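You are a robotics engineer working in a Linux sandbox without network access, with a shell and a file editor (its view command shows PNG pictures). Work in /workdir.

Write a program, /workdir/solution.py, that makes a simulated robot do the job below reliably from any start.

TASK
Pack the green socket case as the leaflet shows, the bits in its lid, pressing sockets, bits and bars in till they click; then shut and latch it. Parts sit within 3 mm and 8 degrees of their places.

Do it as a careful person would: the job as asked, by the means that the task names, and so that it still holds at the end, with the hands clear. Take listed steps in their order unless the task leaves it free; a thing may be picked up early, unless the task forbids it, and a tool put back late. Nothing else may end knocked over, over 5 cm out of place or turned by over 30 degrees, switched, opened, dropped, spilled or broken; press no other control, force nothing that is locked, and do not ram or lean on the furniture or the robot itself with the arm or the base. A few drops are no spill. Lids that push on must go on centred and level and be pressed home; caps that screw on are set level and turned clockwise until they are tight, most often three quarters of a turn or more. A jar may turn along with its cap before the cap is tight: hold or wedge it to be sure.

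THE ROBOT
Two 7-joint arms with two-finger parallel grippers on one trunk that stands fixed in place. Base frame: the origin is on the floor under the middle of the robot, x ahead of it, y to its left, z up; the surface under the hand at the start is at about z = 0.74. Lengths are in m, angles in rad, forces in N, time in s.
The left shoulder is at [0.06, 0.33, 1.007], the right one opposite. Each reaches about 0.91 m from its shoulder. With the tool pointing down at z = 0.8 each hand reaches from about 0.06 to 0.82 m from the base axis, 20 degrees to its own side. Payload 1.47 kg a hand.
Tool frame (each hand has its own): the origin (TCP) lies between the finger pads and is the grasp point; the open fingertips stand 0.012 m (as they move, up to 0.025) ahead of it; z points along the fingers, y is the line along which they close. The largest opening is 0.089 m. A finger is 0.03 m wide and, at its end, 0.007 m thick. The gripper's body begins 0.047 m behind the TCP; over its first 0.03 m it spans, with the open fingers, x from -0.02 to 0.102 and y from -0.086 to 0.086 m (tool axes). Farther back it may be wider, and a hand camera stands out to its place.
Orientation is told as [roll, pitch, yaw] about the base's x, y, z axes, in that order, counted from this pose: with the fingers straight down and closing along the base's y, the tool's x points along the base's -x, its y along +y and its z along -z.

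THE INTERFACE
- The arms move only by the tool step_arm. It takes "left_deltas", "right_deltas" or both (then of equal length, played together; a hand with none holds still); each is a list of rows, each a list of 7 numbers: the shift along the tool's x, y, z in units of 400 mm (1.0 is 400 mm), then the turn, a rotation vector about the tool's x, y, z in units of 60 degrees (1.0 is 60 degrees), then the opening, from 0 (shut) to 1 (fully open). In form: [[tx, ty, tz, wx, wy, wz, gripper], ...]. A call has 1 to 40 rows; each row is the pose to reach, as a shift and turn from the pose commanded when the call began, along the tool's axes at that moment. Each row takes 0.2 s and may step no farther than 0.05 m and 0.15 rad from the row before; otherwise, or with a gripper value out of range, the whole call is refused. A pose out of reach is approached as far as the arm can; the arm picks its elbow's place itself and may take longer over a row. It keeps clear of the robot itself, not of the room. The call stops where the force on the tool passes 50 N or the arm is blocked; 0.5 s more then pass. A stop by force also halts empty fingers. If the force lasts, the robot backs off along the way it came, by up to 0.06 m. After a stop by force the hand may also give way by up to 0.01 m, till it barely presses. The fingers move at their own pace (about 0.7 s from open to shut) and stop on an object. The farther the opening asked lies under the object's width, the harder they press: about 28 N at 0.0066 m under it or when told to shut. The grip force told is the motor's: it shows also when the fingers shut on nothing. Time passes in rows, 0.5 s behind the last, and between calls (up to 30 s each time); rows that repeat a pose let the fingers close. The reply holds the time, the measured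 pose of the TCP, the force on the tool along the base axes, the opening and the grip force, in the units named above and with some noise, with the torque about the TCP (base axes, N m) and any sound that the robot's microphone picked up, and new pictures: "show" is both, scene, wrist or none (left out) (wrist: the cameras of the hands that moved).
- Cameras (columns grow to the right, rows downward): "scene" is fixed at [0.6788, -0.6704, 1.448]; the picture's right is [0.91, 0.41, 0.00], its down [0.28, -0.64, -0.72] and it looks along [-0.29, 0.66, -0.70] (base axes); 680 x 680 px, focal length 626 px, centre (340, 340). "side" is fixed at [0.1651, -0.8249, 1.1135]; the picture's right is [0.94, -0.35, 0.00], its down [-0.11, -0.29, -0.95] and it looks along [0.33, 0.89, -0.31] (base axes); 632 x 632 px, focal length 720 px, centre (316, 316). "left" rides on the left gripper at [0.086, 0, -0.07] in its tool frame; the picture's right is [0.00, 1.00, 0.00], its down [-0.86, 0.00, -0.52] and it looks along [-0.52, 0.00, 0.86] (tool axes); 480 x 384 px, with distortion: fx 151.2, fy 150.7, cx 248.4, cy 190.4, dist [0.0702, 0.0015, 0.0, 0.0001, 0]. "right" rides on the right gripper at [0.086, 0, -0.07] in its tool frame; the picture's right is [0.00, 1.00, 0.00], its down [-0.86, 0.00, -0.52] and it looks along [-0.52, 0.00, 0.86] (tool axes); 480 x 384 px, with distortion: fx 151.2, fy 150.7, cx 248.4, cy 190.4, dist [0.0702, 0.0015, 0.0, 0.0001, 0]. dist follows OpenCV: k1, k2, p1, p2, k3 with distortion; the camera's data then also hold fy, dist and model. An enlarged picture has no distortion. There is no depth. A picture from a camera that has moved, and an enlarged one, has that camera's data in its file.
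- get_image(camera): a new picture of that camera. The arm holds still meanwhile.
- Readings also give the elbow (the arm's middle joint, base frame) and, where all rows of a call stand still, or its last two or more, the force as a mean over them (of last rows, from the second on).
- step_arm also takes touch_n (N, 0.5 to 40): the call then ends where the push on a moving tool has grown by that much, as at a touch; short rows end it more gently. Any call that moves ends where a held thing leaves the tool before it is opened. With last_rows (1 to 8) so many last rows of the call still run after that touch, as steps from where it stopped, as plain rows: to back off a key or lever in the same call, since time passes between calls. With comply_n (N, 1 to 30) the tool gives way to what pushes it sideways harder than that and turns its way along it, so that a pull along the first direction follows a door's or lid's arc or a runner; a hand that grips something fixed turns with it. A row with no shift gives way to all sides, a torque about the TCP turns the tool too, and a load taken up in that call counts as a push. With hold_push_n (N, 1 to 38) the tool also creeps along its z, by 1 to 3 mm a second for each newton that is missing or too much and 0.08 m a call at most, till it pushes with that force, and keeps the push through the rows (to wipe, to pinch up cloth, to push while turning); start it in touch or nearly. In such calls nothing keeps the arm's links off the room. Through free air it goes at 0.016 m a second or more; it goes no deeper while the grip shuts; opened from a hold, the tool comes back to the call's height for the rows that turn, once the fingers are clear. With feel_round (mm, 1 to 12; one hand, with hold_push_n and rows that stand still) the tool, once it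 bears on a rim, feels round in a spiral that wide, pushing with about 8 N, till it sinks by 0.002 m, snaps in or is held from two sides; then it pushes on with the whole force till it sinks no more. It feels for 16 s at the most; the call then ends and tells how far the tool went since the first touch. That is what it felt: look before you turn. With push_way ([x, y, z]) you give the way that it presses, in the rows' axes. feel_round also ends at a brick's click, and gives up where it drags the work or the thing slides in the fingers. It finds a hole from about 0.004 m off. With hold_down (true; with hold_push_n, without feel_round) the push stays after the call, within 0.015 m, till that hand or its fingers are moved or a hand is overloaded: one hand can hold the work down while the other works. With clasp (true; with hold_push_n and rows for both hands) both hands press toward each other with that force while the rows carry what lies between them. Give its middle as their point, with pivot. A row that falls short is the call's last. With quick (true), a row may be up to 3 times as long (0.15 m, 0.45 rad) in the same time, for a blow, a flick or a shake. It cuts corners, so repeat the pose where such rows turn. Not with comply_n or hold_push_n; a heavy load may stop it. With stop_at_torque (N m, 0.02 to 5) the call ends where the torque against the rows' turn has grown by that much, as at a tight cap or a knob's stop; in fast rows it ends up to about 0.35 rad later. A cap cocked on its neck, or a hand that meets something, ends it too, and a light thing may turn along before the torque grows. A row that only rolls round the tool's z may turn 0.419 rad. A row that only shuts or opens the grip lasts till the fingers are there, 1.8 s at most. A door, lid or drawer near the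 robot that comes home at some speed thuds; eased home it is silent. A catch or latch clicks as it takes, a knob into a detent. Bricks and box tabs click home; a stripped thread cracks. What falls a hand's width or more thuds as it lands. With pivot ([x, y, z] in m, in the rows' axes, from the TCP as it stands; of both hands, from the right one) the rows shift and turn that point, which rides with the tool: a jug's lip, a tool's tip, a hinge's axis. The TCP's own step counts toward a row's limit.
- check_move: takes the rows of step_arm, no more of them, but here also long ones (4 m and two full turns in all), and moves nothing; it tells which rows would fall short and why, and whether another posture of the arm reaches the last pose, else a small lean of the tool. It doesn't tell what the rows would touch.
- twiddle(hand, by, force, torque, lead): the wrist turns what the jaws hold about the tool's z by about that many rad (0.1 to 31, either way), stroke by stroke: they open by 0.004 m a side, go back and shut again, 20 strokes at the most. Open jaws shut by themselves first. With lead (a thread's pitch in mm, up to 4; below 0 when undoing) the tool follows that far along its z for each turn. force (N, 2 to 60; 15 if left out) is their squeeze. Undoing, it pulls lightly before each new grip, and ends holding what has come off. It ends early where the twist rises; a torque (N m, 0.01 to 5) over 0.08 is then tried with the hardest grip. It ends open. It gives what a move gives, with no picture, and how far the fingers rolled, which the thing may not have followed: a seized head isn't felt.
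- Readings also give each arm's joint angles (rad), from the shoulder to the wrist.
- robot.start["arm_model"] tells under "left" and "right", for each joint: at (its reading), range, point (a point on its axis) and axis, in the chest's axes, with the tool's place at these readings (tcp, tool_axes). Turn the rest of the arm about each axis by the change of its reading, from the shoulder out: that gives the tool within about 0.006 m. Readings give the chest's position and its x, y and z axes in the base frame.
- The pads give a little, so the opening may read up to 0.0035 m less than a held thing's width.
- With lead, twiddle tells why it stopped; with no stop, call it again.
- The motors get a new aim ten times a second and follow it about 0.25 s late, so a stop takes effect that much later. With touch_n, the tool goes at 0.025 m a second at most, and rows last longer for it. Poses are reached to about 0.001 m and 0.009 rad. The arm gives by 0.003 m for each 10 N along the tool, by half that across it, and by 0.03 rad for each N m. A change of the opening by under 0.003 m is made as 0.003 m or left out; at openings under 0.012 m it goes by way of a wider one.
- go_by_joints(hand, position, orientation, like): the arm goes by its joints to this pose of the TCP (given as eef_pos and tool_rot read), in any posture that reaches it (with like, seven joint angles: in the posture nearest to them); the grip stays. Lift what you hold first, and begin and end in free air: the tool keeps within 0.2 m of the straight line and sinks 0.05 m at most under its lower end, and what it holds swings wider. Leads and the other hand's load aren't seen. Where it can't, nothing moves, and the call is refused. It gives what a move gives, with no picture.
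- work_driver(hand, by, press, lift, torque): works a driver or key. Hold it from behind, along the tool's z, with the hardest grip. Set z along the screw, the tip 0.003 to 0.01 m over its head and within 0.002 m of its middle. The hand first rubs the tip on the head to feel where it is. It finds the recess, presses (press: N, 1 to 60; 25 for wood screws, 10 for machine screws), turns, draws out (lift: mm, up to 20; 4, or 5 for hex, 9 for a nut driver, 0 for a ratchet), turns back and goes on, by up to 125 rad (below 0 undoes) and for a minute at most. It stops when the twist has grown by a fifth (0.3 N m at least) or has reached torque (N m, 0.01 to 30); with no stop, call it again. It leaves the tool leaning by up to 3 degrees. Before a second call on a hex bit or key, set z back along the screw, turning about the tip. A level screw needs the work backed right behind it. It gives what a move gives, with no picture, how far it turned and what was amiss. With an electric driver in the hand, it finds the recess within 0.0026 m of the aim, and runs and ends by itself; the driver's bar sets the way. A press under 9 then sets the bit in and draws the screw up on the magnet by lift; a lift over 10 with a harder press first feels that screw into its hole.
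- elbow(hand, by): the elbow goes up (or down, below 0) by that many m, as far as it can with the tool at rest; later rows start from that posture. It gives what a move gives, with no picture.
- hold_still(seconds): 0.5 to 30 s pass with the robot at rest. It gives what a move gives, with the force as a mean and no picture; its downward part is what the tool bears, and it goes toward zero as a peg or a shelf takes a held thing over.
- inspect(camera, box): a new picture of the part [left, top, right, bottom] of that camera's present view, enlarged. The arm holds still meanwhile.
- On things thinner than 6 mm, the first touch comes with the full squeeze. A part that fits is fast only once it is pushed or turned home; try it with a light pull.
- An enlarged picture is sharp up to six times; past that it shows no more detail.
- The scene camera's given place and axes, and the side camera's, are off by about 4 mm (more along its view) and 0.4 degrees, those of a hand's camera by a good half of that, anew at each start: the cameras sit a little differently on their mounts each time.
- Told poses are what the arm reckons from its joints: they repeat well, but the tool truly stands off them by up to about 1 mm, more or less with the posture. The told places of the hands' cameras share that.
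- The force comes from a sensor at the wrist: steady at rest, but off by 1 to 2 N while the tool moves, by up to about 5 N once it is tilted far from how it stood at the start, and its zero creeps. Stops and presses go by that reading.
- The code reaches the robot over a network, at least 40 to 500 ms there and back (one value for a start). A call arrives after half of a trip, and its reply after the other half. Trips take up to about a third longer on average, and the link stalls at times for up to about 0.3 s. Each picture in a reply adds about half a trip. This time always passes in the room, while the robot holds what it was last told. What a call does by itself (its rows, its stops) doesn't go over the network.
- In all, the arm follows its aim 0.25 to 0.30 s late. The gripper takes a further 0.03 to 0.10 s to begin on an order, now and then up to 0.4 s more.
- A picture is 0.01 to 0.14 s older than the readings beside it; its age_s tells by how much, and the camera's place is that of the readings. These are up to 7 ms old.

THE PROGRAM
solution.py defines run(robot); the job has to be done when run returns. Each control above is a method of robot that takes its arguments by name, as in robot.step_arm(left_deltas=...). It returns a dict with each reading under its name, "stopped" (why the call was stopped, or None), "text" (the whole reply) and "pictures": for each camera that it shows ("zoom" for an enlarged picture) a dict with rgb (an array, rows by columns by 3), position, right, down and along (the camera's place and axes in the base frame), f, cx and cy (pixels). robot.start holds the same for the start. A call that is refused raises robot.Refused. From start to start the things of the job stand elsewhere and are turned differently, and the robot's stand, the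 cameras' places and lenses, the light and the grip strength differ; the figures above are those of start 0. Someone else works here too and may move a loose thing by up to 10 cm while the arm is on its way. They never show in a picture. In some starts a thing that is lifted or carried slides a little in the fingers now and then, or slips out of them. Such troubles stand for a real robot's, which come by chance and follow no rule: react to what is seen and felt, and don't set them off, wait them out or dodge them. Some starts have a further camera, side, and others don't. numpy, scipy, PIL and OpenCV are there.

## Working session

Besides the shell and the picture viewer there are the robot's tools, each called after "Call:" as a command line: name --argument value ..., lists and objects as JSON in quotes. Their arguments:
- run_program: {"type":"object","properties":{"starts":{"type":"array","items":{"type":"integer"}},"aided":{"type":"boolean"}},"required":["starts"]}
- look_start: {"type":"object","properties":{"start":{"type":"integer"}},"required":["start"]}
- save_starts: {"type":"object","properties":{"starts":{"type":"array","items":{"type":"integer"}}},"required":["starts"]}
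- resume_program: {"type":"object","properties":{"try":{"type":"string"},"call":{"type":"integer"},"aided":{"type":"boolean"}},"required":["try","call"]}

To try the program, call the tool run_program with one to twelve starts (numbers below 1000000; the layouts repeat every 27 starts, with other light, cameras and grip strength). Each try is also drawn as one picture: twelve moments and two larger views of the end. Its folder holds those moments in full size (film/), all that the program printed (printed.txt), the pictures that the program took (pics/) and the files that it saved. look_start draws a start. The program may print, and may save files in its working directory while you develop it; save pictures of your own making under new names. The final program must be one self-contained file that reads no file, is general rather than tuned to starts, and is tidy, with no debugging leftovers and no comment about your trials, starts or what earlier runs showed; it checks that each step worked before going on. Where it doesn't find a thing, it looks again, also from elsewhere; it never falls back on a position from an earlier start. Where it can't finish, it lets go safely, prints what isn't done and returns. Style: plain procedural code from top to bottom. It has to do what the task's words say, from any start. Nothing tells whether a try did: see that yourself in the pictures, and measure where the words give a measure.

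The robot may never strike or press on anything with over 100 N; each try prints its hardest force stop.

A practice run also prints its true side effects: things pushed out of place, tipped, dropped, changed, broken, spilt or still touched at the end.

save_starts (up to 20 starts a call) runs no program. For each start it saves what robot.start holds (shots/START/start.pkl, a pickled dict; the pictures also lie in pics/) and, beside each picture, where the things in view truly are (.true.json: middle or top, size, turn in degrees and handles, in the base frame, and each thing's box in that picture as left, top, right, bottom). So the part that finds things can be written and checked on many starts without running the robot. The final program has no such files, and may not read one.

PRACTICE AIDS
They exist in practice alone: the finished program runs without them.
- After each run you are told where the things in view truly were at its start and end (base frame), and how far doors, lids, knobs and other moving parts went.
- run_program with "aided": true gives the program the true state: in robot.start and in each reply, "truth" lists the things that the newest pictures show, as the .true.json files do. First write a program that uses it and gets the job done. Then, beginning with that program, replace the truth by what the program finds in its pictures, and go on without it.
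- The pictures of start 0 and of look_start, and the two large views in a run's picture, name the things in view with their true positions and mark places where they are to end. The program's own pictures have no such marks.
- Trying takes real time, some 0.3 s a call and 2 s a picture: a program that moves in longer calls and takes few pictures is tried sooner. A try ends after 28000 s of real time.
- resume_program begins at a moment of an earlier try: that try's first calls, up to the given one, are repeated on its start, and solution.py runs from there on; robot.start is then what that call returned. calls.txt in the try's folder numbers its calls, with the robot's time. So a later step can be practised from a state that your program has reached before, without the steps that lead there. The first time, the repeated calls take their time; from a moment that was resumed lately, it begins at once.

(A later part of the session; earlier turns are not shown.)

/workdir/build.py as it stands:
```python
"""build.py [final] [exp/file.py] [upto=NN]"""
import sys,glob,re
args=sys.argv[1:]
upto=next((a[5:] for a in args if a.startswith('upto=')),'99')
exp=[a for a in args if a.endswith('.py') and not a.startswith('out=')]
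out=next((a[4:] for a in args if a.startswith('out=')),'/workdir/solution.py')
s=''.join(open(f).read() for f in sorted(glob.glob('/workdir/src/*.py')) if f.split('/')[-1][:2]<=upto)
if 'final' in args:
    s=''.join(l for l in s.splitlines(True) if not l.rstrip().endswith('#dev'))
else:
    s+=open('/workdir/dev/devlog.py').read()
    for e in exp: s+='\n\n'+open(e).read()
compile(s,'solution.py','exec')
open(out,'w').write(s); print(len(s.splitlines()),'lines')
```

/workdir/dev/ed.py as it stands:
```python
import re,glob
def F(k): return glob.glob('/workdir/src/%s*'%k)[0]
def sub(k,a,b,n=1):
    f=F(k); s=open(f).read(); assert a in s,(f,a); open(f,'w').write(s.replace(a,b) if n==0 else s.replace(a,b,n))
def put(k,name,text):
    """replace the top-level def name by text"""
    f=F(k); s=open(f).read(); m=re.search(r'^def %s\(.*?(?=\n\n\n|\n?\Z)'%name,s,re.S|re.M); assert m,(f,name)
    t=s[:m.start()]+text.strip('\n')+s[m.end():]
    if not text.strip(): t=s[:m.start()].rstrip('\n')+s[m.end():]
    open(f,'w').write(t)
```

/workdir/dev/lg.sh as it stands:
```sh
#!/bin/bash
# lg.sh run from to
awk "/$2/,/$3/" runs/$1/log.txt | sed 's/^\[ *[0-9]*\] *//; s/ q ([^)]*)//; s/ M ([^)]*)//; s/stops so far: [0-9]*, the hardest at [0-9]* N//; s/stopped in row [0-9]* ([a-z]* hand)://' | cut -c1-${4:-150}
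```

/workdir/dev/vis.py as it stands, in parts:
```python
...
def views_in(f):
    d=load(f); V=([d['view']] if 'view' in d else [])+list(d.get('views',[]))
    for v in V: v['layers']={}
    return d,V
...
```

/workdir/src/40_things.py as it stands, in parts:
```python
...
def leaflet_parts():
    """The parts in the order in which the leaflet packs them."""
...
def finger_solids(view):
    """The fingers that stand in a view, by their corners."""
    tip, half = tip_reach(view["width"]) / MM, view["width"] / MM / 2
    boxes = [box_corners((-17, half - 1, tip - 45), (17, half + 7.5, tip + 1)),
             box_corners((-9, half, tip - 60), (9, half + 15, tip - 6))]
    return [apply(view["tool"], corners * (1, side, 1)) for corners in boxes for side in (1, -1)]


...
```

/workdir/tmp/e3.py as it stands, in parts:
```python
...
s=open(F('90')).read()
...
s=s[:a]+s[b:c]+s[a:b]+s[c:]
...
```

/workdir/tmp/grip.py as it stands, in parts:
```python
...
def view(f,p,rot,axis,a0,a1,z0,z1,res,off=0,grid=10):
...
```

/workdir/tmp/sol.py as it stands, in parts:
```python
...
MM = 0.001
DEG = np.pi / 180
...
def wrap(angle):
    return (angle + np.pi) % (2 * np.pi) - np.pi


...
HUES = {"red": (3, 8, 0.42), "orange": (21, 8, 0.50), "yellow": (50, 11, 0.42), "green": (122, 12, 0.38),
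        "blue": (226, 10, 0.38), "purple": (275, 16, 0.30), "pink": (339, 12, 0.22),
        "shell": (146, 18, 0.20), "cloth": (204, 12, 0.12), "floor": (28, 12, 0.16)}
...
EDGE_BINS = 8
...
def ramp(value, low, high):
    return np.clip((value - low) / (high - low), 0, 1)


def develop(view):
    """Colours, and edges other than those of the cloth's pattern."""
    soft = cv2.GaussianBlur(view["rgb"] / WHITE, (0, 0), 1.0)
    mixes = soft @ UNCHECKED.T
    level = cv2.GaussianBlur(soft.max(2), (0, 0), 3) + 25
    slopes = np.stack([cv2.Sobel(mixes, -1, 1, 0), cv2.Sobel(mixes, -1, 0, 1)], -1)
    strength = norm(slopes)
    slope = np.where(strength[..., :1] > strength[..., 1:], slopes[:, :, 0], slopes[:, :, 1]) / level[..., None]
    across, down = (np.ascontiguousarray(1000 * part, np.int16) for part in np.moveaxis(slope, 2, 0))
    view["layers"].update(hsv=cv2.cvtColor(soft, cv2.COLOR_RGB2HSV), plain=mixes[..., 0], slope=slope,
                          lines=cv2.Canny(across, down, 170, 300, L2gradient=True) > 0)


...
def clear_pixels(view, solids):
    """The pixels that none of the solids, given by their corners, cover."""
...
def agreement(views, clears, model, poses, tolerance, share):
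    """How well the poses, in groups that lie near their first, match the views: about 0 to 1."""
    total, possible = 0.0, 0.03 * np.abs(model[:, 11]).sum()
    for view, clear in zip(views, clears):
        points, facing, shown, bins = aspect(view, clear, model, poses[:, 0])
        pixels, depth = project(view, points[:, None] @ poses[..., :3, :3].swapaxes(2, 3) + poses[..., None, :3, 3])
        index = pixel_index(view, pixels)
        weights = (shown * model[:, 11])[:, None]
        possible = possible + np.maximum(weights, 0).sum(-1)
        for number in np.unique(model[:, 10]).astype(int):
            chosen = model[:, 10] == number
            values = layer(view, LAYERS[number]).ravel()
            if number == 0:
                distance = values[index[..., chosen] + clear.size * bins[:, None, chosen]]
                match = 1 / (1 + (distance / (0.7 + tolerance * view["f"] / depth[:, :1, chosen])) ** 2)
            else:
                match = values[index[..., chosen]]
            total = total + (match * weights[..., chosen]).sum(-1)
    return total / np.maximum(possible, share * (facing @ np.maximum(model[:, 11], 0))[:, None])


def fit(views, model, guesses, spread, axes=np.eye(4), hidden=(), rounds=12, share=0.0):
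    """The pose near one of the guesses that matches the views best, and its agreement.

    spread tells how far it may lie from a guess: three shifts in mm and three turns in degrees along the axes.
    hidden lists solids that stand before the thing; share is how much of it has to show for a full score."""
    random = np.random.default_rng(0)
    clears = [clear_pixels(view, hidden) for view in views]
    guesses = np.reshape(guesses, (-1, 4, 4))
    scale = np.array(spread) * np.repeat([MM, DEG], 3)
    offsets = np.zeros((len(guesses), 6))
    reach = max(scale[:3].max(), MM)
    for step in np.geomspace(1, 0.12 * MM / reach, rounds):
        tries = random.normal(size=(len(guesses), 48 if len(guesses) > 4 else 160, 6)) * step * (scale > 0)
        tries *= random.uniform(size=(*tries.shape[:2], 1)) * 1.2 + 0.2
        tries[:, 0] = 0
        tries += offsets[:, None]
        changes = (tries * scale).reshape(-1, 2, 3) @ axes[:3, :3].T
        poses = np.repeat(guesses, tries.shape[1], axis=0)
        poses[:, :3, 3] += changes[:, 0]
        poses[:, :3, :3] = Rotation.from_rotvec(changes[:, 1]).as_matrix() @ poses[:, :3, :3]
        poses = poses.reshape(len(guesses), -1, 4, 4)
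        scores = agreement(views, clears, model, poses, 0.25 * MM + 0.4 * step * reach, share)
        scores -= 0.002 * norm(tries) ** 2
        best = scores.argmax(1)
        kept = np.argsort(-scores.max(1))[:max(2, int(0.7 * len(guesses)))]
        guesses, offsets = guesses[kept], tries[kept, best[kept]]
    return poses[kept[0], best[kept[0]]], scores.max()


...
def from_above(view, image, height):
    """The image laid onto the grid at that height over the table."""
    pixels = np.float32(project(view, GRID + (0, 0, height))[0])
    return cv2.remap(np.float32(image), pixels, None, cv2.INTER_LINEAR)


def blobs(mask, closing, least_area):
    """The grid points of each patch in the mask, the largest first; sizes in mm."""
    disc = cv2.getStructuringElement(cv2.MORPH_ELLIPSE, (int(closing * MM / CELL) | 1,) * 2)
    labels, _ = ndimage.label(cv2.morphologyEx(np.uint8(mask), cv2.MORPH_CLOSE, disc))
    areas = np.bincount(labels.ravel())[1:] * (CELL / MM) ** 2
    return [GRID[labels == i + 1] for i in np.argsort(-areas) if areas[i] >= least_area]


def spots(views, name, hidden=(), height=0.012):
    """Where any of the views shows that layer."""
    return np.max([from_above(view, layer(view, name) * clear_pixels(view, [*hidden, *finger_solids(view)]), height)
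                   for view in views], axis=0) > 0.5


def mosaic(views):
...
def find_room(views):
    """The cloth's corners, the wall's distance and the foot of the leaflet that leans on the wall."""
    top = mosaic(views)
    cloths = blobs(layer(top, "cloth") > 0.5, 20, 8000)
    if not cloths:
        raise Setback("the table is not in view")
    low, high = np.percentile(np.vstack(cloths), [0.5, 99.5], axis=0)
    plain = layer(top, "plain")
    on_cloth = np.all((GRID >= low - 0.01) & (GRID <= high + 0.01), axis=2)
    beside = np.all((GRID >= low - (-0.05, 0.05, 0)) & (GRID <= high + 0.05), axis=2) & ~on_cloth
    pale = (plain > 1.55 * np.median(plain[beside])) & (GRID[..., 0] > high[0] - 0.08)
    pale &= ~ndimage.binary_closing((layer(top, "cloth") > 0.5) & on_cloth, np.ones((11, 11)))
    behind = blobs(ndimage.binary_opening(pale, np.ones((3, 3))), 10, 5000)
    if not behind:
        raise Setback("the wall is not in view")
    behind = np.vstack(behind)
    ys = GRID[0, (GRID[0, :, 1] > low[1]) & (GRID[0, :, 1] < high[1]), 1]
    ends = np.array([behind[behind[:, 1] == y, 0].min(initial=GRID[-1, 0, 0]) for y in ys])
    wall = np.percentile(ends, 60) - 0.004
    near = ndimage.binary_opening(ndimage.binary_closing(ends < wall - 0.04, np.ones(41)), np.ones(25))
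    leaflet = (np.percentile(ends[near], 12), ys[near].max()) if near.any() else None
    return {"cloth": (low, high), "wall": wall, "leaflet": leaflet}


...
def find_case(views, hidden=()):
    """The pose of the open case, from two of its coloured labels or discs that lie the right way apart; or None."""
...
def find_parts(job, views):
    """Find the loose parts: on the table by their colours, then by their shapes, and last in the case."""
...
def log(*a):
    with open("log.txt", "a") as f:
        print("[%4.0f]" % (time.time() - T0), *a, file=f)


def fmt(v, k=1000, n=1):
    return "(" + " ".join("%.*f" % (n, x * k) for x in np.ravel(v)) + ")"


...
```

```bash
cd /workdir && df -h /workdir | tail -1; du -sh runs/* | sort -h | tail -5
python3 build.py; python3 -c "import solution"
```

```text
/dev/vda        252G  2.2G   79G   3% /
26M	runs/017_start18
41M	runs/017_start3
101M	runs/016_start3
111M	runs/016_start5
121M	runs/016_start0
1901 lines
```

Call:
run_program --starts '[108,109,110,111,112,113,114,115,116,117,118,119]'

```text
start 108: the simulator could not run this start; take another

start 109: the program did not end by itself; ended at 32 s after 40 calls; force stops 0; side effects: none; picture: runs/018_start109/film.png
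truly, at the start (base frame, m): green socket case middle [0.488, 0.05, 0.753], turned -90.0 degrees; large ratchet middle [0.66, -0.282, 0.753], turned -94.0 degrees; ten millimetre socket middle [0.507, 0.252, 0.748], turned 87.0 degrees; eleven millimetre socket middle [0.529, 0.409, 0.749], turned -31.0 degrees; twelve millimetre socket middle [0.801, 0.352, 0.749], turned 35.0 degrees; thirteen millimetre socket middle [0.39, 0.402, 0.75], turned -84.0 degrees; fourteen millimetre socket middle [0.768, 0.297, 0.75], turned 145.0 degrees; fifteen millimetre socket middle [0.491, 0.303, 0.751], turned -75.0 degrees; seventeen millimetre socket middle [0.42, 0.246, 0.752], turned -122.0 degrees; nineteen millimetre socket middle [0.576, 0.347, 0.755], turned -37.0 degrees; red bit socket middle [0.594, -0.146, 0.749], turned -50.0 degrees; orange bit socket middle [0.411, -0.214, 0.749], turned -62.0 degrees; yellow bit socket middle [0.397, -0.128, 0.749], turned -99.0 degrees; green bit socket middle [0.55, -0.338, 0.749], turned -63.0 degrees; blue bit socket middle [0.48, -0.212, 0.749], turned -105.0 degrees; purple bit socket middle [0.385, 0.012, 0.749], turned -172.0 degrees
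truly, at the end (base frame, m): green socket case middle [0.488, 0.05, 0.753], turned -90.0 degrees; large ratchet middle [0.66, -0.282, 0.753], turned -94.0 degrees; ten millimetre socket middle [0.507, 0.252, 0.748], turned 87.0 degrees; eleven millimetre socket middle [0.529, 0.409, 0.749], turned -31.0 degrees; twelve millimetre socket middle [0.801, 0.352, 0.749], turned 35.0 degrees; thirteen millimetre socket middle [0.39, 0.402, 0.75], turned -84.0 degrees; fourteen millimetre socket middle [0.768, 0.297, 0.75], turned 145.0 degrees; fifteen millimetre socket middle [0.491, 0.303, 0.751], turned -75.0 degrees; seventeen millimetre socket middle [0.42, 0.246, 0.752], turned -122.0 degrees; nineteen millimetre socket middle [0.576, 0.347, 0.755], turned -37.0 degrees; red bit socket middle [0.594, -0.146, 0.749], turned -50.0 degrees; orange bit socket middle [0.411, -0.214, 0.749], turned -62.0 degrees; yellow bit socket middle [0.397, -0.128, 0.749], turned -99.0 degrees; green bit socket middle [0.55, -0.338, 0.749], turned -63.0 degrees; blue bit socket middle [0.48, -0.212, 0.749], turned -105.0 degrees; purple bit socket middle [0.385, 0.012, 0.749], turned -172.0 degrees

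start 110: the program ran to its end; ended at 1883 s after 1078 calls; force stops 0; side effects: none; picture: runs/018_start110/film.png
truly, at the start (base frame, m): green socket case middle [0.473, 0.113, 0.753], turned -97.0 degrees; large ratchet middle [0.621, -0.219, 0.753], turned -94.0 degrees; ten millimetre socket middle [0.568, 0.486, 0.748], turned -124.0 degrees; eleven millimetre socket middle [0.545, 0.316, 0.749], turned -62.0 degrees; twelve millimetre socket middle [0.661, 0.458, 0.749], turned 131.0 degrees; thirteen millimetre socket middle [0.346, 0.256, 0.75], turned 54.0 degrees; fourteen millimetre socket middle [0.427, 0.394, 0.75], turned 33.0 degrees; fifteen millimetre socket middle [0.376, 0.321, 0.751], turned 125.0 degrees; seventeen millimetre socket middle [0.504, 0.406, 0.752], turned 180.0 degrees; nineteen millimetre socket middle [0.489, 0.342, 0.755], turned 22.0 degrees; red bit socket middle [0.454, -0.127, 0.749], turned 167.0 degrees; orange bit socket middle [0.399, -0.073, 0.749], turned 98.0 degrees; yellow bit socket middle [0.324, -0.109, 0.749], turned 1.0 degrees; green bit socket middle [0.357, -0.263, 0.749], turned -127.0 degrees; blue bit socket middle [0.355, -0.17, 0.749], turned 103.0 degrees; purple bit socket middle [0.443, -0.276, 0.749], turned -34.0 degrees
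truly, at the end (base frame, m): green socket case middle [0.465, 0.118, 0.753], turned -97.0 degrees; large ratchet middle [0.42, 0.117, 0.759], turned -97.0 degrees; ten millimetre socket middle [0.527, 0.221, 0.76], turned 48.0 degrees; eleven millimetre socket middle [0.523, 0.191, 0.76], turned 109.0 degrees; twelve millimetre socket middle [0.519, 0.161, 0.76], turned -88.0 degrees; thirteen millimetre socket middle [0.515, 0.13, 0.76], turned -135.0 degrees; fourteen millimetre socket middle [0.512, 0.099, 0.76], turned 175.0 degrees; fifteen millimetre socket middle [0.508, 0.068, 0.76], turned -61.0 degrees; seventeen millimetre socket middle [0.504, 0.037, 0.76], turned -7.0 degrees; nineteen millimetre socket middle [0.5, 0.006, 0.76], turned 16.0 degrees; red bit socket middle [0.48, 0.222, 0.777], turned 83.0 degrees; orange bit socket middle [0.475, 0.187, 0.777], turned 83.0 degrees; yellow bit socket middle [0.471, 0.152, 0.777], turned 84.0 degrees; green bit socket middle [0.466, 0.118, 0.777], turned 83.0 degrees; blue bit socket middle [0.462, 0.083, 0.777], turned 82.0 degrees; purple bit socket middle [0.458, 0.048, 0.777], turned 82.0 degrees
Setback with the short bar: the fingers did not close on the short bar
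Setback with the short bar: the short bar is not where it was
Setback with the short bar: the short bar does not sit in the fingers as it should
Setback with the ratchet: the ratchet does not go into its seat
Setback with the ratchet: the ratchet does not go into its seat
Setback with the ratchet: the case is not where it was
The case is packed, shut and latched.

start 111: the simulator could not run this start; take another

start 112: the simulator could not run this start; take another

start 113: the program ran to its end; ended at 3203 s after 2157 calls; force stops 0; side effects: none; picture: runs/018_start113/film.png
truly, at the start (base frame, m): green socket case middle [0.381, -0.005, 0.753], turned -92.0 degrees; large ratchet middle [0.585, -0.295, 0.753], turned -87.0 degrees; ten millimetre socket middle [0.262, -0.005, 0.748], turned 80.0 degrees; eleven millimetre socket middle [0.502, 0.332, 0.749], turned -160.0 degrees; twelve millimetre socket middle [0.607, 0.271, 0.749], turned -58.0 degrees; thirteen millimetre socket middle [0.501, 0.275, 0.75], turned -65.0 degrees; fourteen millimetre socket middle [0.704, 0.139, 0.75], turned -88.0 degrees; fifteen millimetre socket middle [0.658, 0.068, 0.751], turned 98.0 degrees; seventeen millimetre socket middle [0.383, 0.319, 0.752], turned 119.0 degrees; nineteen millimetre socket middle [0.437, 0.31, 0.755], turned 10.0 degrees; red bit socket middle [0.314, -0.251, 0.749], turned -111.0 degrees; orange bit socket middle [0.459, -0.178, 0.749], turned -118.0 degrees; yellow bit socket middle [0.38, -0.185, 0.749], turned 101.0 degrees; green bit socket middle [0.443, -0.338, 0.749], turned -83.0 degrees; blue bit socket middle [0.375, -0.434, 0.749], turned -54.0 degrees; purple bit socket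 middle [0.343, -0.312, 0.749], turned 61.0 degrees
truly, at the end (base frame, m): green socket case middle [0.381, -0.004, 0.753], turned -89.0 degrees; large ratchet middle [0.336, -0.011, 0.759], turned -89.0 degrees; ten millimetre socket middle [0.428, 0.107, 0.76], turned -134.0 degrees; eleven millimetre socket middle [0.428, 0.076, 0.76], turned 82.0 degrees; twelve millimetre socket middle [0.429, 0.046, 0.76], turned 117.0 degrees; thirteen millimetre socket middle [0.429, 0.015, 0.76], turned -139.0 degrees; fourteen millimetre socket middle [0.43, -0.016, 0.76], turned 91.0 degrees; fifteen millimetre socket middle [0.431, -0.047, 0.761], turned -63.0 degrees; seventeen millimetre socket middle [0.431, -0.078, 0.761], turned -90.0 degrees; nineteen millimetre socket middle [0.432, -0.11, 0.76], turned 11.0 degrees; red bit socket middle [0.381, 0.101, 0.777], turned 90.0 degrees; orange bit socket middle [0.382, 0.066, 0.777], turned 92.0 degrees; yellow bit socket middle [0.382, 0.031, 0.777], turned 90.0 degrees; green bit socket middle [0.383, -0.004, 0.777], turned 91.0 degrees; blue bit socket middle [0.383, -0.039, 0.777], turned 91.0 degrees; purple bit socket middle [0.384, -0.074, 0.777], turned 91.0 degrees
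Setback with the 10 mm socket: the case is not where it was
Setback with the 10 mm socket: the case is not where it was
Setback with the 10 mm socket: the case is not where it was
Setback with the 10 mm socket: the case is not where it was
Setback with the 10 mm socket: the case is not where it was
Setback with the 13 mm socket: the left hand was stopped: stopped in row 13 (left hand): the held thing left the tool; the commanded pose is now the measured one
Setback with the 13 mm socket: the left hand was stopped: stopped in row 5 (left hand): the held thing left the tool; the commanded pose is now the measured one
Setback with the 14 mm socket: the case is not where it was
Setback with the 14 mm socket: the case is not where it was
Setback with the 14 mm socket: the case is not where it was
Setback with the 14 mm socket: the case is not where it was
Setback with the 14 mm socket: the case is not where it was
Setback with the 15 mm socket: the left hand was stopped: stopped in row 5 (left hand): the held thing left the tool; the commanded pose is now the measured one
Setback with the long bar: the long bar is not where it was
Setback with the long bar: the long bar does not sit in the fingers as it should
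Setback with the 10 mm socket: the 10 mm socket does not go into its seat
Setback with the 14 mm socket: the 14 mm socket has not gone home
Setback with the lid: the latch flap is not between the fingers
The case is packed, shut and latched.

start 114: the simulator could not run this start; take another

start 115: the simulator could not run this start; take another

start 116: the simulator could not run this start; take another

start 117: the simulator could not run this start; take another

start 118: the program did not end by itself; ended at 31 s after 40 calls; force stops 0; side effects: none; picture: runs/018_start118/film.png
truly, at the start (base frame, m): green socket case middle [0.505, 0.076, 0.753], turned -93.0 degrees; large ratchet middle [0.643, -0.387, 0.753], turned 86.0 degrees; ten millimetre socket middle [0.656, 0.341, 0.748], turned -88.0 degrees; eleven millimetre socket middle [0.606, 0.314, 0.749], turned -85.0 degrees; twelve millimetre socket middle [0.387, 0.077, 0.749], turned -44.0 degrees; thirteen millimetre socket middle [0.384, -0.006, 0.75], turned -142.0 degrees; fourteen millimetre socket middle [0.446, 0.298, 0.75], turned -29.0 degrees; fifteen millimetre socket middle [0.647, 0.262, 0.751], turned 93.0 degrees; seventeen millimetre socket middle [0.562, 0.274, 0.752], turned -85.0 degrees; nineteen millimetre socket middle [0.518, 0.314, 0.755], turned -88.0 degrees; red bit socket middle [0.378, -0.335, 0.749], turned -107.0 degrees; orange bit socket middle [0.675, -0.117, 0.749], turned 104.0 degrees; yellow bit socket middle [0.581, -0.194, 0.749], turned 105.0 degrees; green bit socket middle [0.572, -0.286, 0.749], turned 66.0 degrees; blue bit socket middle [0.42, -0.119, 0.749], turned 160.0 degrees; purple bit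 socket middle [0.42, -0.194, 0.749], turned 137.0 degrees
truly, at the end (base frame, m): green socket case middle [0.505, 0.076, 0.753], turned -93.0 degrees; large ratchet middle [0.643, -0.387, 0.753], turned 86.0 degrees; ten millimetre socket middle [0.656, 0.341, 0.748], turned -88.0 degrees; eleven millimetre socket middle [0.606, 0.314, 0.749], turned -85.0 degrees; twelve millimetre socket middle [0.387, 0.077, 0.749], turned -44.0 degrees; thirteen millimetre socket middle [0.384, -0.006, 0.75], turned -142.0 degrees; fourteen millimetre socket middle [0.446, 0.298, 0.75], turned -29.0 degrees; fifteen millimetre socket middle [0.647, 0.262, 0.751], turned 93.0 degrees; seventeen millimetre socket middle [0.562, 0.274, 0.752], turned -85.0 degrees; nineteen millimetre socket middle [0.518, 0.314, 0.755], turned -88.0 degrees; red bit socket middle [0.378, -0.335, 0.749], turned -107.0 degrees; orange bit socket middle [0.675, -0.117, 0.749], turned 104.0 degrees; yellow bit socket middle [0.581, -0.194, 0.749], turned 105.0 degrees; green bit socket middle [0.572, -0.286, 0.749], turned 66.0 degrees; blue bit socket middle [0.42, -0.119, 0.749], turned 160.0 degrees; purple bit socket middle [0.42, -0.194, 0.749], turned 137.0 degrees

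start 119: the simulator could not run this start; take another
```

```bash
cd /workdir; ls -d runs/018*; cat runs/018_start109/printed.txt | tail; tail -3 runs/018_start109/log.txt | cut -c1-150; tail -3 runs/018_start118/log.txt | cut -c1-150; free -m; cat > tmp/m1.py <<'EOF'
import sys; sys.path.insert(0,'/workdir/dev')
from vis import *
import resource
rss=lambda: resource.getrusage(resource.RUSAGE_SELF).ru_maxrss/1024
sol.log=lambda *a:0
print('import',rss())
d,V=views_in('/workdir/runs/018_start110/d0040_survey.pkl'); print('load',rss(),V[0]['rgb'].shape)
t=time.process_time()
job={'room':find_room(V),'parts':leaflet_parts()}; print('room',rss(),time.process_time()-t)
job['case']=find_case(V); print('case',rss(),time.process_time()-t)
find_parts(job,V); print('parts',rss(),time.process_time()-t)
print({k:(v.dtype.name,v.nbytes>>10) for k,v in V[2]['layers'].items()})
print([fmt(p['pose'][:2,3]) for p in job['parts']])
EOF
timeout 200 python3 tmp/m1.py
```

```text
runs/018_start108
runs/018_start109
runs/018_start110
runs/018_start111
runs/018_start112
runs/018_start113
runs/018_start114
runs/018_start115
runs/018_start116
runs/018_start117
runs/018_start118
runs/018_start119
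[  48] case score 0.83
[  64] match 10 mm socket (58 0 60) ratchet (0 82 0) red bit (75 0 0)
[  75] match 11 mm socket (54 64) orange bit (70 47)
[  33] calibrate right (1.1 -1.3 -2.3) 0.86
[  58] case score 0.83
[ 194] match 10 mm socket (55 61 46) ratchet (0 0 81) red bit (70 0 0)
               total        used        free      shared  buff/cache   available
Mem:            3984         304        3722          13         162        3680
Swap:              0           0           0
import 103.3515625
load 117.93359375 (384, 480, 3)
room 154.24609375 1.1165368830000002
case 457.34765625 4.8177332580000005
parts 709.96875 26.696936062
{'hsv': ('float32', 2160), 'plain': ('float32', 720), 'slope': ('float32', 1440), 'lines': ('bool', 180), 'red': ('float32', 720), 'orange': ('float32', 720), 'yellow': ('float32', 720), 'green': ('float32', 720), 'blue': ('float32', 720), 'purple': ('float32', 720), 'pink': ('float32', 720), 'edge': ('float32', 5760), 'shell': ('float32', 720), 'dark': ('float32', 720), 'white': ('float32', 720), 'floor': ('float32', 720), 'cloth': ('float32', 720), 'busy': ('float32', 720)}
['(568.4 486.0)', '(546.4 316.0)', '(660.4 459.1)', '(345.9 255.2)', '(427.5 394.2)', '(376.6 321.5)', '(503.8 406.2)', '(490.4 344.5)', '(681.0 305.6)', '(559.0 -166.9)', '(621.0 -220.9)', '(455.1 -128.5)', '(399.2 -74.7)', '(325.3 -110.4)', '(357.0 -264.7)', '(354.9 -171.7)', '(443.5 -278.1)', '(332.6 85.0)']
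```

```bash
cd /workdir && cat > tmp/e4.py <<'EOF'
import sys; sys.path.insert(0,'/workdir/dev')
from ed import *
sub('30','''    view["layers"].update(hsv=cv2.cvtColor(soft, cv2.COLOR_RGB2HSV), plain=mixes[..., 0], slope=slope,
                          lines=cv2.Canny(across, down, 170, 300, L2gradient=True) > 0)
''','''    view["layers"].update(hsv=np.float16(cv2.cvtColor(soft, cv2.COLOR_RGB2HSV)), plain=np.float16(mixes[..., 0]),
                          direction=np.float16(np.arctan2(slope[..., 0], -slope[..., 1])),
                          lines=cv2.Canny(across, down, 170, 300, L2gradient=True) > 0)
''')
put('30','layer','''
def likeness(view, name):
    """How well each pixel fits the name, from 0 to 1."""
    layers = view["layers"]
    hue, saturation, value = np.float32(np.moveaxis(layers["hsv"], 2, 0))
    if name == "white":
        return ramp(saturation, 0.3, 0.2) * (1 - likeness(view, "dark"))
    if name == "dark":
        brightest = cv2.blur(cv2.dilate(value, np.ones((61, 61), np.uint8)), (61, 61))
        return ramp(value / np.maximum(brightest, 1), 0.55, 0.35)
    if name == "busy":
        plain = np.uint8(np.clip(layers["plain"], 0, 255))
        ground = cv2.medianBlur(plain, 101)
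        contrast = cv2.blur(cv2.absdiff(plain, ground) / (np.float32(ground) + 20), (9, 9))
        texture = cv2.blur(np.float32(layers["lines"]), (31, 31))
        return ramp(contrast, 0.04, 0.12) * ramp(texture, 0.04, 0.07) * (1 - likeness(view, "cloth"))
    middle, half, least = HUES[name]
    off = np.abs((hue - middle + 180) % 360 - 180)
    return ramp(off, half + 2, half - 2) * ramp(saturation, least - 0.06, least + 0.06) * ramp(value, 20, 35)


def edge_distances(view):
    """For each direction, how many pixels each pixel lies from the nearest edge that runs that way."""
    lines, direction = view["layers"]["lines"], np.float32(view["layers"]["direction"])
    near = [np.abs(wrap(2 * direction - 2 * np.pi * i / EDGE_BINS)) < 48 * DEG for i in range(EDGE_BINS)]
    return np.stack([cv2.distanceTransform(np.uint8(~(lines & chosen)), cv2.DIST_L2, 5) for chosen in near])


def layer(view, name):
    """The likeness from 0 to 255, or for "edge" the distances in quarters of a pixel; kept as bytes."""
    layers = view["layers"]
    if not layers:
        develop(view)
    if name not in layers:
        values = 4 * edge_distances(view) if name == "edge" else 255 * likeness(view, name)
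        layers[name] = np.uint8(np.minimum(values + 0.5, 255))
    return layers[name]
''')
sub('35','''distance = values[index[..., chosen] + clear.size * bins[:, None, chosen]]
''','''distance = values[index[..., chosen] + clear.size * bins[:, None, chosen]] / np.float32(4)
''')
sub('35','''match = values[index[..., chosen]]
''','''match = values[index[..., chosen]] / np.float32(255)
''')
sub('35','''        scores = agreement(views, clears, model, poses, 0.25 * MM + 0.4 * step * reach, share)
''','''        scores = np.vstack([agreement(views, clears, model, poses[i:i + 8], 0.25 * MM + 0.4 * step * reach, share)
                            for i in range(0, len(poses), 8)])
''')
put('45','spots','''
def spots(views, name, hidden=(), height=0.012):
    """Where any of the views shows that layer."""
    shown = [layer(view, name) * clear_pixels(view, [*hidden, *finger_solids(view)]) for view in views]
    return np.any([from_above(view, image, height) > 127 for view, image in zip(views, shown)], axis=0)
''')
sub('45','''    cloths = blobs(layer(top, "cloth") > 0.5, 20, 8000)
''','''    blue = layer(top, "cloth") > 127
    cloths = blobs(blue, 20, 8000)
''')
sub('45','''(layer(top, "cloth") > 0.5) & on_cloth''','blue & on_cloth')
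sub('45','plain = layer(top, "plain")','plain = np.float32(layer(top, "plain"))')
EOF
python3 tmp/e4.py; timeout 200 python3 tmp/m1.py; cat > dev/key.sh <<'EOF'
#!/bin/bash
# key.sh run  : the key lines only
grep -vE "^\[ *[0-9]+\] +#|calibrate|^\[ *[0-9]+\] match|latch options|case score" runs/$1/log.txt | sed 's/^\[ *[0-9]*\] *//; s/ mm socket//; s/ deg//' | cut -c1-${2:-100}
EOF
bash dev/key.sh 018_start113 | head -24
```

```text
import 103.84375
load 118.46484375 (384, 480, 3)
room 154.76171875 1.110400153
case 253.21484375 5.5347847450000005
parts 290.796875 23.986011691999998
{'hsv': ('float16', 1080), 'plain': ('float16', 360), 'direction': ('float16', 360), 'lines': ('bool', 180), 'red': ('uint8', 180), 'orange': ('uint8', 180), 'yellow': ('uint8', 180), 'green': ('uint8', 180), 'blue': ('uint8', 180), 'purple': ('uint8', 180), 'pink': ('uint8', 180), 'edge': ('uint8', 1440), 'shell': ('uint8', 180), 'white': ('uint8', 180), 'floor': ('uint8', 180), 'busy': ('uint8', 180)}
['(568.4 486.0)', '(546.2 316.2)', '(660.4 459.1)', '(345.9 255.2)', '(427.5 394.2)', '(376.5 321.6)', '(503.8 406.2)', '(490.4 344.4)', '(681.0 305.6)', '(559.0 -166.6)', '(621.0 -220.9)', '(455.1 -128.5)', '(399.2 -74.7)', '(325.3 -110.7)', '(357.0 -264.7)', '(354.9 -171.7)', '(443.5 -278.1)', '(332.5 85.0)']
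survey (383.4 -5.9 740.0) []
--- move 10 right (-0 -35) cost 3.4 (328.0 256.0 755.0)
sight 10 (-1.0 -0.5 0.0) 3.9 0.74
held 10 (1.1 0.0 0.2) 0.3 0.73
put down at (-0.8)
--- move 10 left (0 0) cost 0.0 seat
sight 10 (0.0 0.7 0.0) 0.0 0.69
case (-1.2 2.4 -0.4) 0.5 0.79
held 10 (0.3 -0.2 -0.1) 0.3 0.78
case (-0.3 -0.1 -0.2) -0.1 0.77
held 10 (-0.3 0.1 0.1) 0.4 0.76
contact 10 (0.1 -0.4 7.6)
case (-1.2 0.4 -0.4) 0.1 0.74
held 10 (-2.8 0.4 -0.4) 10.2 0.75
on peg (-0.8 5.2 -1.0) 10.3
case (-1.1 4.3 -0.1) -0.8 0.35
case (-2.3 4.0 -0.2) 0.3 0.34
!!!!! the case is not where it was
held 10 (0.0 -0.1 0.1) 0.5 0.68
put down at (-3.1)
survey (382.5 0.8 740.0) []
--- move 10 left (-0 55) cost 7.3 (536.0 192.0 748.5)
sight 10 (-1.1 -1.9 0.0) 180.0 0.68
--- move 10 left (0 0) cost 0.0 seat
```

```bash
cd /workdir && bash dev/lg.sh 018_start113 "contact 10" "!!!!!" 150 | head -34; bash dev/key.sh 018_start113 | sed -n 25,100p | grep -v "^held\|^put down" | tr '\n' ';'
```

```text
contact 10 mm socket (0.1 -0.4 7.6)
#72 t83 l n1 (433.2 104.3 796.6) (88 -0 0) err (0.3 0.2 2.8) F (-3.2 1.0 7.3) w 16.7/0.0 g28  
#73 t84 l n1 (432.5 104.4 796.4) (88 -1 1) err (2.4 -1.2 6.6) F (-0.3 0.2 9.0) w 16.7/0.0 g28  
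#74 t85 l n1 (432.2 104.6 795.9) (88 -1 1) err (4.6 -2.3 10.1) F (0.3 0.2 15.5) w 16.7/0.0 g27  
#75 t86 l n1 (432.0 104.6 794.7) (88 -1 1) err (5.8 -3.1 11.4) F (0.9 -0.6 17.2) w 16.7/0.0 g28  
#76 t87 l n1 (431.7 105.7 793.4) (88 -2 1) err (6.9 -2.8 12.6) F (1.7 -0.1 19.2) w 16.7/0.0 g28  
#77 t88 l n1 (431.7 106.2 791.7) (88 -2 1) err (8.1 -3.1 13.4) F (2.9 0.2 20.4) w 16.7/0.0 g28  
#78 t89 l n1 (431.5 107.1 789.5) (88 -2 1) err (9.0 -3.0 13.7) F (4.0 0.1 20.8) w 17.3/0.0 g28  
#79 t90 l n1 (431.6 107.2 788.4) (88 -2 1) err (10.0 -3.8 15.1) F (4.5 -0.4 21.8) w 16.7/0.0 g27  
#80 t92 l n1 (431.5 107.3 788.6) (88 -0 1) err (-0.1 0.1 0.2) F (0.7 -1.6 -0.2) w 16.7/0.0 g27  
case (-1.2 0.4 -0.4) 0.1 deg 0.74
held 10 mm socket (-2.8 0.4 -0.4) 10.2 deg 0.75
on peg (-0.8 5.2 -1.0) 10.3 deg
#83 t95 l n4 (431.0 107.3 806.5) (88 -0 0) err (-0.6 0.1 0.1) F (-0.4 -1.4 -3.7) w 16.7/0.0 g28  
case (-1.1 4.3 -0.1) -0.8 deg 0.35
case (-2.3 4.0 -0.2) 0.3 deg 0.34
case score 0.36
!!!!! the case is not where it was
contact 10 mm socket (-0.1 0.2 7.6)
#158 t208 l n1 (432.3 111.0 796.2) (88 -0 -0) err (0.1 0.1 2.7) F (-2.6 1.4 6.3) w 16.7/0.0 g28  
#159 t209 l n1 (431.9 111.2 796.0) (88 -1 0) err (2.5 -1.2 6.5) F (-0.6 -0.1 8.8) w 16.7/0.0 g28  
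#160 t210 l n1 (431.6 111.2 795.4) (88 -1 0) err (4.7 -2.5 9.9) F (0.5 -0.2 14.9) w 16.7/0.0 g28  
#161 t212 l n1 (431.3 111.2 794.3) (88 -1 0) err (5.9 -3.3 11.3) F (1.1 -1.3 16.3) w 16.7/0.0 g28  
#162 t213 l n1 (431.0 111.5 793.3) (88 -1 0) err (6.9 -3.6 12.8) F (1.1 -0.1 19.9) w 16.7/0.0 g28  
#163 t214 l n1 (430.9 112.3 791.9) (88 -2 0) err (8.2 -3.6 13.9) F (2.1 -0.2 21.0) w 16.7/0.0 g28  
#164 t215 l n1 (430.9 112.6 790.4) (88 -2 0) err (9.4 -4.1 14.9) F (3.0 0.2 21.8) w 16.7/0.0 g28  
#165 t216 l n1 (430.7 113.5 789.1) (88 -2 1) err (10.2 -4.1 16.1) F (3.8 -0.3 23.3) w 16.7/0.0 g28  
#166 t217 l n1 (430.8 113.7 787.2) (88 -2 1) err (11.3 -4.7 16.7) F (4.7 -1.5 23.8) w 16.7/0.0 g28  
#167 t218 l n2 (431.2 113.4 787.4) (88 -0 -0) err (0.4 -0.3 0.2) F (0.8 0.3 0.0) w 16.7/0.0 g28  
case (-0.9 0.4 0.1) 0.0 deg 0.76
held 10 mm socket (-2.1 0.3 -2.0) 10.3 deg 0.73
on peg (-0.8 4.4 -0.7) 10.1 deg
#170 t222 l n4 (430.7 113.5 804.6) (88 -0 -0) err (-0.1 -0.2 -0.6) F (-1.0 -1.0 -4.3) w 16.7/0.0 g28  
case (-1.0 4.4 0.5) -1.0 deg 0.38
sight 10 (0.2 0.1 0.0) 0.0 0.65;case (-1.0 1.7 -0.1) 0.3 0.80;case (-0.2 -0.2 -0.2) 0.1 0.77;contact 10 (-0.1 0.2 7.6);case (-0.9 0.4 0.1) 0.0 0.76;on peg (-0.8 4.4 -0.7) 10.1;case (-1.0 4.4 0.5) -1.0 0.38;case (-1.6 4.1 -0.5) 0.3 0.33;!!!!! the case is not where it was;survey (382.3 8.9 740.0) [];--- move 10 left (-0 55) cost 7.3 (552.0 208.0 748.5);sight 10 (0.5 -0.2 0.0) 180.0 0.72;--- move 10 left (0 0) cost 0.0 seat;sight 10 (0.4 0.4 0.0) 0.0 0.65;case (-0.4 -0.0 -0.2) 0.1 0.81;case (-0.1 -0.2 -0.3) -0.2 0.78;contact 10 (-0.4 0.5 7.7);case (-0.8 0.5 0.0) 0.0 0.76;on peg (-0.9 5.3 -1.4) 12.3;case (-0.9 4.2 0.4) -0.6 0.36;case (-1.7 3.7 0.2) 0.3 0.33;!!!!! the case is not where it was;survey (382.3 15.4 740.0) [];--- move 10 left (0 -35) cost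 7.3 (536.0 208.0 748.5);sight 10 (-0.5 0.1 0.0) 180.0 0.78;--- move 10 left (0 0) cost 0.0 seat;sight 10 (-0.1 -0.4 0.0) 0.0 0.66;case (-0.6 -0.0 -0.2) 0.0 0.81;case (-0.2 -0.5 -0.2) -0.0 0.78;contact 10 (-0.1 0.1 7.4);case (-0.9 0.2 0.2) -0.0 0.76;on peg (-0.9 4.6 -1.0) 8.2;case (-1.7 5.3 -0.3) -0.4 0.36;case (-3.4 4.6 0.3) 0.7 0.33;!!!!! the case is not where it was;survey (388.0 24.6 740.0) [];--- move 10 left (0 0) cost 0.0 seat;sight 10 (-0.7 -0.0 0.0) 0.0 0.68;case (-1.0 -0.1 -0.2) -0.0 0.80;case (0.0 -0.3 0.2) 0.1 0.78;contact 10 (-0.4 -0.7 8.1);contact 10 (-0.0 0.3 8.2);case (-0.2 0.5 -0.1) -0.1 0.76;on peg (-0.7 5.2 -1.2) 11.2;case (-2.3 3.3 0.0) -0.3 0.37;case (-2.7 3.2 -0.0) 0.8 0.33;!!!!! the case is not where it was;survey (392.9 29.5 740.0) [];--- move 11 left (0 -35) cost 3.5 (552.0 336.0 755.0);sight 11 (0.4 -2.1 0.0) 1.8 0.63;--- move 11 left (0 0) cost 0.0 seat;sight 11 (-0.3 1.1 0.0) 0.0 0.69;case (-1.0 0.1 -0.1) -0.0 0.81;
```

```bash
cd /workdir && cat > dev/seats.py <<'EOF'
import sys,re,glob
for run in sys.argv[1:]:
  for f in sorted(glob.glob(f'/workdir/runs/{run}/log.txt')):
    print('##',f.split('/')[-2]); cur=[]; peak=0; on=False
    for l in open(f):
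        l=re.sub(r'^\[ *\d+\] *','',l.rstrip())
        if l.startswith('contact'):
            on=True; cur.append(re.sub(r'contact | mm socket','',l) if not cur else l[l.index('('):])
        elif on and l.startswith('#'):
            m=re.search(r'F \(([^)]*)\)',l); fz=float(m.group(1).split()[2]); peak=max(peak,fz)
            if fz<-2.5 and 'ratchet' not in cur[0]: cur.append('PULL%.0f'%fz)
            if 'heard' in l: cur.append('%s@%.0f'%(re.search(r'heard: *([a-z, ]*)',l).group(1).strip(),peak)); peak=0
        elif on and l.startswith(('on peg','press from','seated')):
            cur.append('F%.0f '%peak+l); peak=0
        elif on and l.startswith(('=====','!!!!!')):
            print(' '.join(cur),'' if 'True' in l else l[:60]); cur=[]; on=False; peak=0
EOF
python3 dev/seats.py 018_start110 018_start113 | cut -c1-330;  python3 dev/seats.py 016_start* | grep -v bit | cut -c1-150
```

```text
## 018_start110
10 (-0.1 -0.1 6.8) snap@14 
11 (0.4 -0.2 8.3) F24 on peg (-0.4 1.0 2.7) 1.0 deg F1 press from (4.3) snap@22 
12 (-0.3 0.0 7.1) F21 on peg (0.0 3.1 -0.3) 2.8 deg PULL-6 (-0.2 0.6 5.9) F19 on peg (-0.5 -4.2 3.8) 16.9 deg (0.0 -0.5 7.3) snap@23 
13 (0.2 -0.1 7.2) F23 on peg (-0.4 -0.4 3.8) 1.7 deg F1 press from (5.0) snap@25 
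14 (0.1 0.1 6.5) snap@20 
15 (0.5 0.2 7.2) F24 on peg (-0.2 0.9 2.9) 1.5 deg F1 press from (5.1) snap@26 
17 (-0.1 -0.2 6.5) snap@15 
19 (0.5 -0.1 6.2) snap@17 PULL-3 
long bar (-0.7 0.1 1.7) F1 press from (-0.7) snap@26 
short bar (-0.2 -0.0 8.5) F1 press from (2.9) snap@22 
ratchet (0.5 0.3 3.2) (-0.4 0.1 4.2) (0.0 0.1 4.2) !!!!! the ratchet does not go into its seat
ratchet (0.2 0.2 3.3) (-0.2 0.4 3.2) (-0.1 0.4 3.7) !!!!! the ratchet does not go into its seat
ratchet (-0.3 0.0 4.3) !!!!! the case is not where it was
ratchet (0.2 -0.1 3.5) (-0.5 0.4 0.6) F0 seated ratchet (-0.8 0.1 0.1) 0.6 deg 0.81 
red bit (0.2 -0.2 -0.5) F1 press from (-0.4) snap@18 
orange bit (0.4 0.1 0.5) F0 press from (0.1) snap@22 
yellow bit (0.1 0.1 -0.7) F1 press from (0.2) snap@24 
green bit (0.0 -0.2 -1.4) F2 press from (-0.7) snap@25 
blue bit (-0.1 0.2 0.2) F1 press from (0.2) snap@28 
purple bit (-0.5 -0.2 7.7) (1.3 0.1 1.4) F2 press from (0.3) snap@28 
white bit (-0.4 -0.0 -0.4) F1 press from (0.4) snap@18 
## 018_start113
10 (0.1 -0.4 7.6) F22 on peg (-0.8 5.2 -1.0) 10.3 deg PULL-4 !!!!! the case is not where it was
10 (-0.1 0.2 7.6) F24 on peg (-0.8 4.4 -0.7) 10.1 deg PULL-4 !!!!! the case is not where it was
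10 (-0.4 0.5 7.7) F24 on peg (-0.9 5.3 -1.4) 12.3 deg PULL-4 !!!!! the case is not where it was
10 (-0.1 0.1 7.4) F22 on peg (-0.9 4.6 -1.0) 8.2 deg PULL-4 !!!!! the case is not where it was
10 (-0.4 -0.7 8.1) (-0.0 0.3 8.2) F23 on peg (-0.7 5.2 -1.2) 11.2 deg PULL-4 !!!!! the case is not where it was
11 (-0.2 -0.5 6.5) snap@16 PULL-3 
12 (0.0 0.2 7.4) F24 on peg (-0.5 2.2 2.6) 7.3 deg F0 press from (4.3) snap@25 
13 (-0.4 0.3 6.7) snap@16 
14 (-0.2 -0.0 7.6) PULL-4 F23 on peg (-0.6 3.7 -0.1) 6.2 deg PULL-7 !!!!! the case is not where it was
14 (0.1 -0.2 7.0) PULL-3 F23 on peg (-0.6 4.7 -0.4) 9.8 deg PULL-7 !!!!! the case is not where it was
14 (-0.2 -0.1 7.0) PULL-4 F23 on peg (-0.6 4.4 -0.3) 10.5 deg PULL-8 !!!!! the case is not where it was
14 (-0.4 -0.5 7.2) F23 on peg (-0.6 4.6 -0.4) 9.3 deg PULL-8 !!!!! the case is not where it was
14 (-0.1 -0.1 8.2) PULL-3 F22 on peg (-0.6 5.5 -1.9) 10.8 deg PULL-8 !!!!! the case is not where it was
15 (0.1 0.0 7.8) snap@20 
17 (0.2 0.1 7.3) snap@22 PULL-4 
19 (-0.4 -0.1 6.3) snap@19 PULL-3 
long bar (0.2 0.2 11.3) (0.4 -0.4 0.6) F0 press from (0.6) snap@24 
short bar (0.1 -0.1 7.2) F0 press from (1.0) snap@23 
ratchet (0.1 -0.4 2.6) (-0.2 0.2 0.1) F0 seated ratchet (0.5 -0.2 -0.4) 0.6 deg 0.79 
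red bit (0.3 0.1 0.2) F0 press from (0.3) snap@28 
orange bit (-0.2 0.2 0.3) F0 press from (0.4) snap@24 
yellow bit (0.4 -0.1 0.4) snap@0 F0 press from (0.5) 
green bit (0.4 0.3 0.0) F0 press from (0.1) snap@19 
blue bit (0.2 0.6 0.5) F0 press from (0.7) snap@22 
purple bit (-0.6 -0.3 0.5) 
white bit (0.0 -0.1 -0.5) F0 press from (-0.6) snap@17 
10 (0.0 0.7 7.4) (-0.6 -0.5 7.4) (-0.4 -0.6 7.1) (-0.3 -0.7 7.3) F22 on peg (-0.6 6.2 -1.7) 10.8 deg (0.4 0.6 4.9) F19 on peg (-0.4 2.9 2.1) 17.4 deg (0.2 -0.2 4.9) F32 on peg (-1.7 -6.3 -0.2) 14.3 deg !!!!! the 10 mm socket does not go into its seat
10 (0.1 0.3 8.0) F23 on peg (-0.7 5.2 -0.2) 13.8 deg (0.4 -0.2 5.7) PULL-3 F20 on peg (-0.4 0.1 3.0) 20.2 deg (-0.3 0.6 5.4) snap@24 
14 (-0.2 0.3 6.8) PULL-5 F23 on peg (-0.5 5.7 -1.8) 14.2 deg (0.1 0.3 4.7) F21 on peg (-0.5 -1.9 2.2) 15.7 deg (0.4 -0.4 6.3) F31 on peg (0.3 -0.2 4.7) 2.1 deg F0 press from (8.8) ===== 14 mm socket clicked False
14 (-0.6 -0.4 5.6) F26 on peg (-0.7 2.2 4.2) 9.4 deg F0 press from (5.3) snap@29 
## 016_start0
10 (0.3 -0.4 7.6) F24 press from (4.5) snap@24 F1 seated 10 mm socket (0.1 -0.4 0.5) 1.5 deg 0.76 
11 (-0.5 0.2 6.4) snap@18 PULL-3 F0 seated 11 mm socket (-0.0 -0.7 0.5) 4.0 deg 0.70 
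12 (-0.2 -0.6 8.5) snap@21 F2 seated 12 mm socket (-0.4 -0.2 1.1) 5.9 deg 0.73 
13 (-0.2 -0.9 7.0) snap@15 PULL-3 F0 seated 13 mm socket (-0.0 -0.4 0.1) 0.7 deg 0.70 
14 (0.1 0.2 7.2) snap@18 PULL-3 F0 seated 14 mm socket (-0.5 0.1 0.2) 3.6 deg 0.73 
15 (-0.1 -0.7 6.6) snap@12 PULL-3 F0 seated 15 mm socket (-0.3 -0.3 0.2) 1.1 deg 0.69 
17 (-0.0 0.5 8.0) snap@21 F0 seated 17 mm socket (-0.4 0.7 0.2) 3.2 deg 0.74 
19 (-0.1 0.2 7.4) snap@21 PULL-3 F0 seated 19 mm socket (-0.0 -0.0 0.3) 0.9 deg 0.77 
long bar (0.0 -1.0 0.6) snap@0 F0 press from (-1.8) F0 seated long bar (0.2 -0.1 -0.0) 1.1 deg 0.58 
short bar (-0.8 0.4 8.6) F1 press from (-2.2) snap@8 F1 seated short bar (0.9 -0.1 0.1) 2.1 deg 0.60 
## 016_start3
10 (-0.0 -0.3 7.1) F24 press from (4.3) snap@25 F0 seated 10 mm socket (-0.0 -0.4 -0.4) 1.1 deg 0.72 
11 (0.0 0.3 7.7) snap@20 F0 seated 11 mm socket (-0.7 -0.1 0.2) 1.5 deg 0.65 
12 (0.4 0.1 6.8) snap@14 PULL-3 F0 seated 12 mm socket (-0.1 0.8 0.1) 1.4 deg 0.72 
13 (-0.0 0.0 7.2) snap@22 F0 seated 13 mm socket (-0.4 -0.4 0.6) 2.2 deg 0.66 
14 (0.3 -0.2 6.5) snap@17 PULL-3 F0 seated 14 mm socket (-0.1 -0.3 0.4) 0.6 deg 0.73 
15 (0.2 0.4 7.7) F23 press from (5.0) snap@28 F0 seated 15 mm socket (-0.2 -1.1 1.2) 1.8 deg 0.69 
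17 (0.1 0.1 6.7) snap@18 PULL-3 F0 seated 17 mm socket (-0.1 -0.2 0.9) 1.0 deg 0.74 
19 (0.2 -0.1 7.3) PULL-3 F25 press from (3.7) snap@17 F0 seated 19 mm socket (-0.5 0.9 1.0) 1.2 deg 0.77 
long bar (-0.0 0.1 0.1) F0 press from (-2.4) snap@21 F1 seated long bar (-0.0 0.1 -0.5) 2.2 deg 0.59 
short bar (0.0 0.3 7.4) snap@1 F0 press from (-2.6) F0 seated short bar (0.8 -0.2 -0.9) 2.4 deg 0.62 
## 016_start5
10 (-1.1 -0.7 7.8) F22 press from (2.1) snap@16 F0 seated 10 mm socket (-0.1 -0.9 1.7) 3.5 deg 0.75 
11 (0.2 0.2 6.6) F24 press from (4.9) snap@22 F2 seated 11 mm socket (-0.7 -0.6 -0.2) 3.0 deg 0.71 
12 (-0.4 0.2 8.1) F23 press from (5.3) snap@29 F0 seated 12 mm socket (-0.2 -0.3 0.3) 0.9 deg 0.77 
13 (-0.0 -0.1 8.9) F24 press from (5.5) snap@28 F1 seated 13 mm socket (-0.2 -0.7 0.5) 1.5 deg 0.73 
14 (-0.2 0.1 6.3) snap@20 PULL-3 F0 seated 14 mm socket (-0.2 -0.1 0.5) 2.0 deg 0.74 
15 (0.0 -0.8 7.6) F26 press from (5.0) snap@26 F0 seated 15 mm socket (-0.1 0.1 -0.1) 1.1 deg 0.74 
17 (-0.2 -0.5 7.9) snap@22 F0 seated 17 mm socket (-0.3 1.2 0.8) 4.6 deg 0.74 
19 (-0.6 1.0 7.9) F24 press from (2.9) snap@15 F0 seated 19 mm socket (-0.3 0.2 0.2) 1.0 deg 0.81 
long bar (0.3 -0.4 0.7) snap@1 F0 press from (-1.8) F0 seated long bar (0.8 0.8 -0.5) 1.2 deg 0.62 
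short bar (0.3 -0.3 8.5) F0 press from (-2.3) snap@23 F1 seated short bar (0.3 -0.3 -0.7) 2.6 deg 0.72 
```

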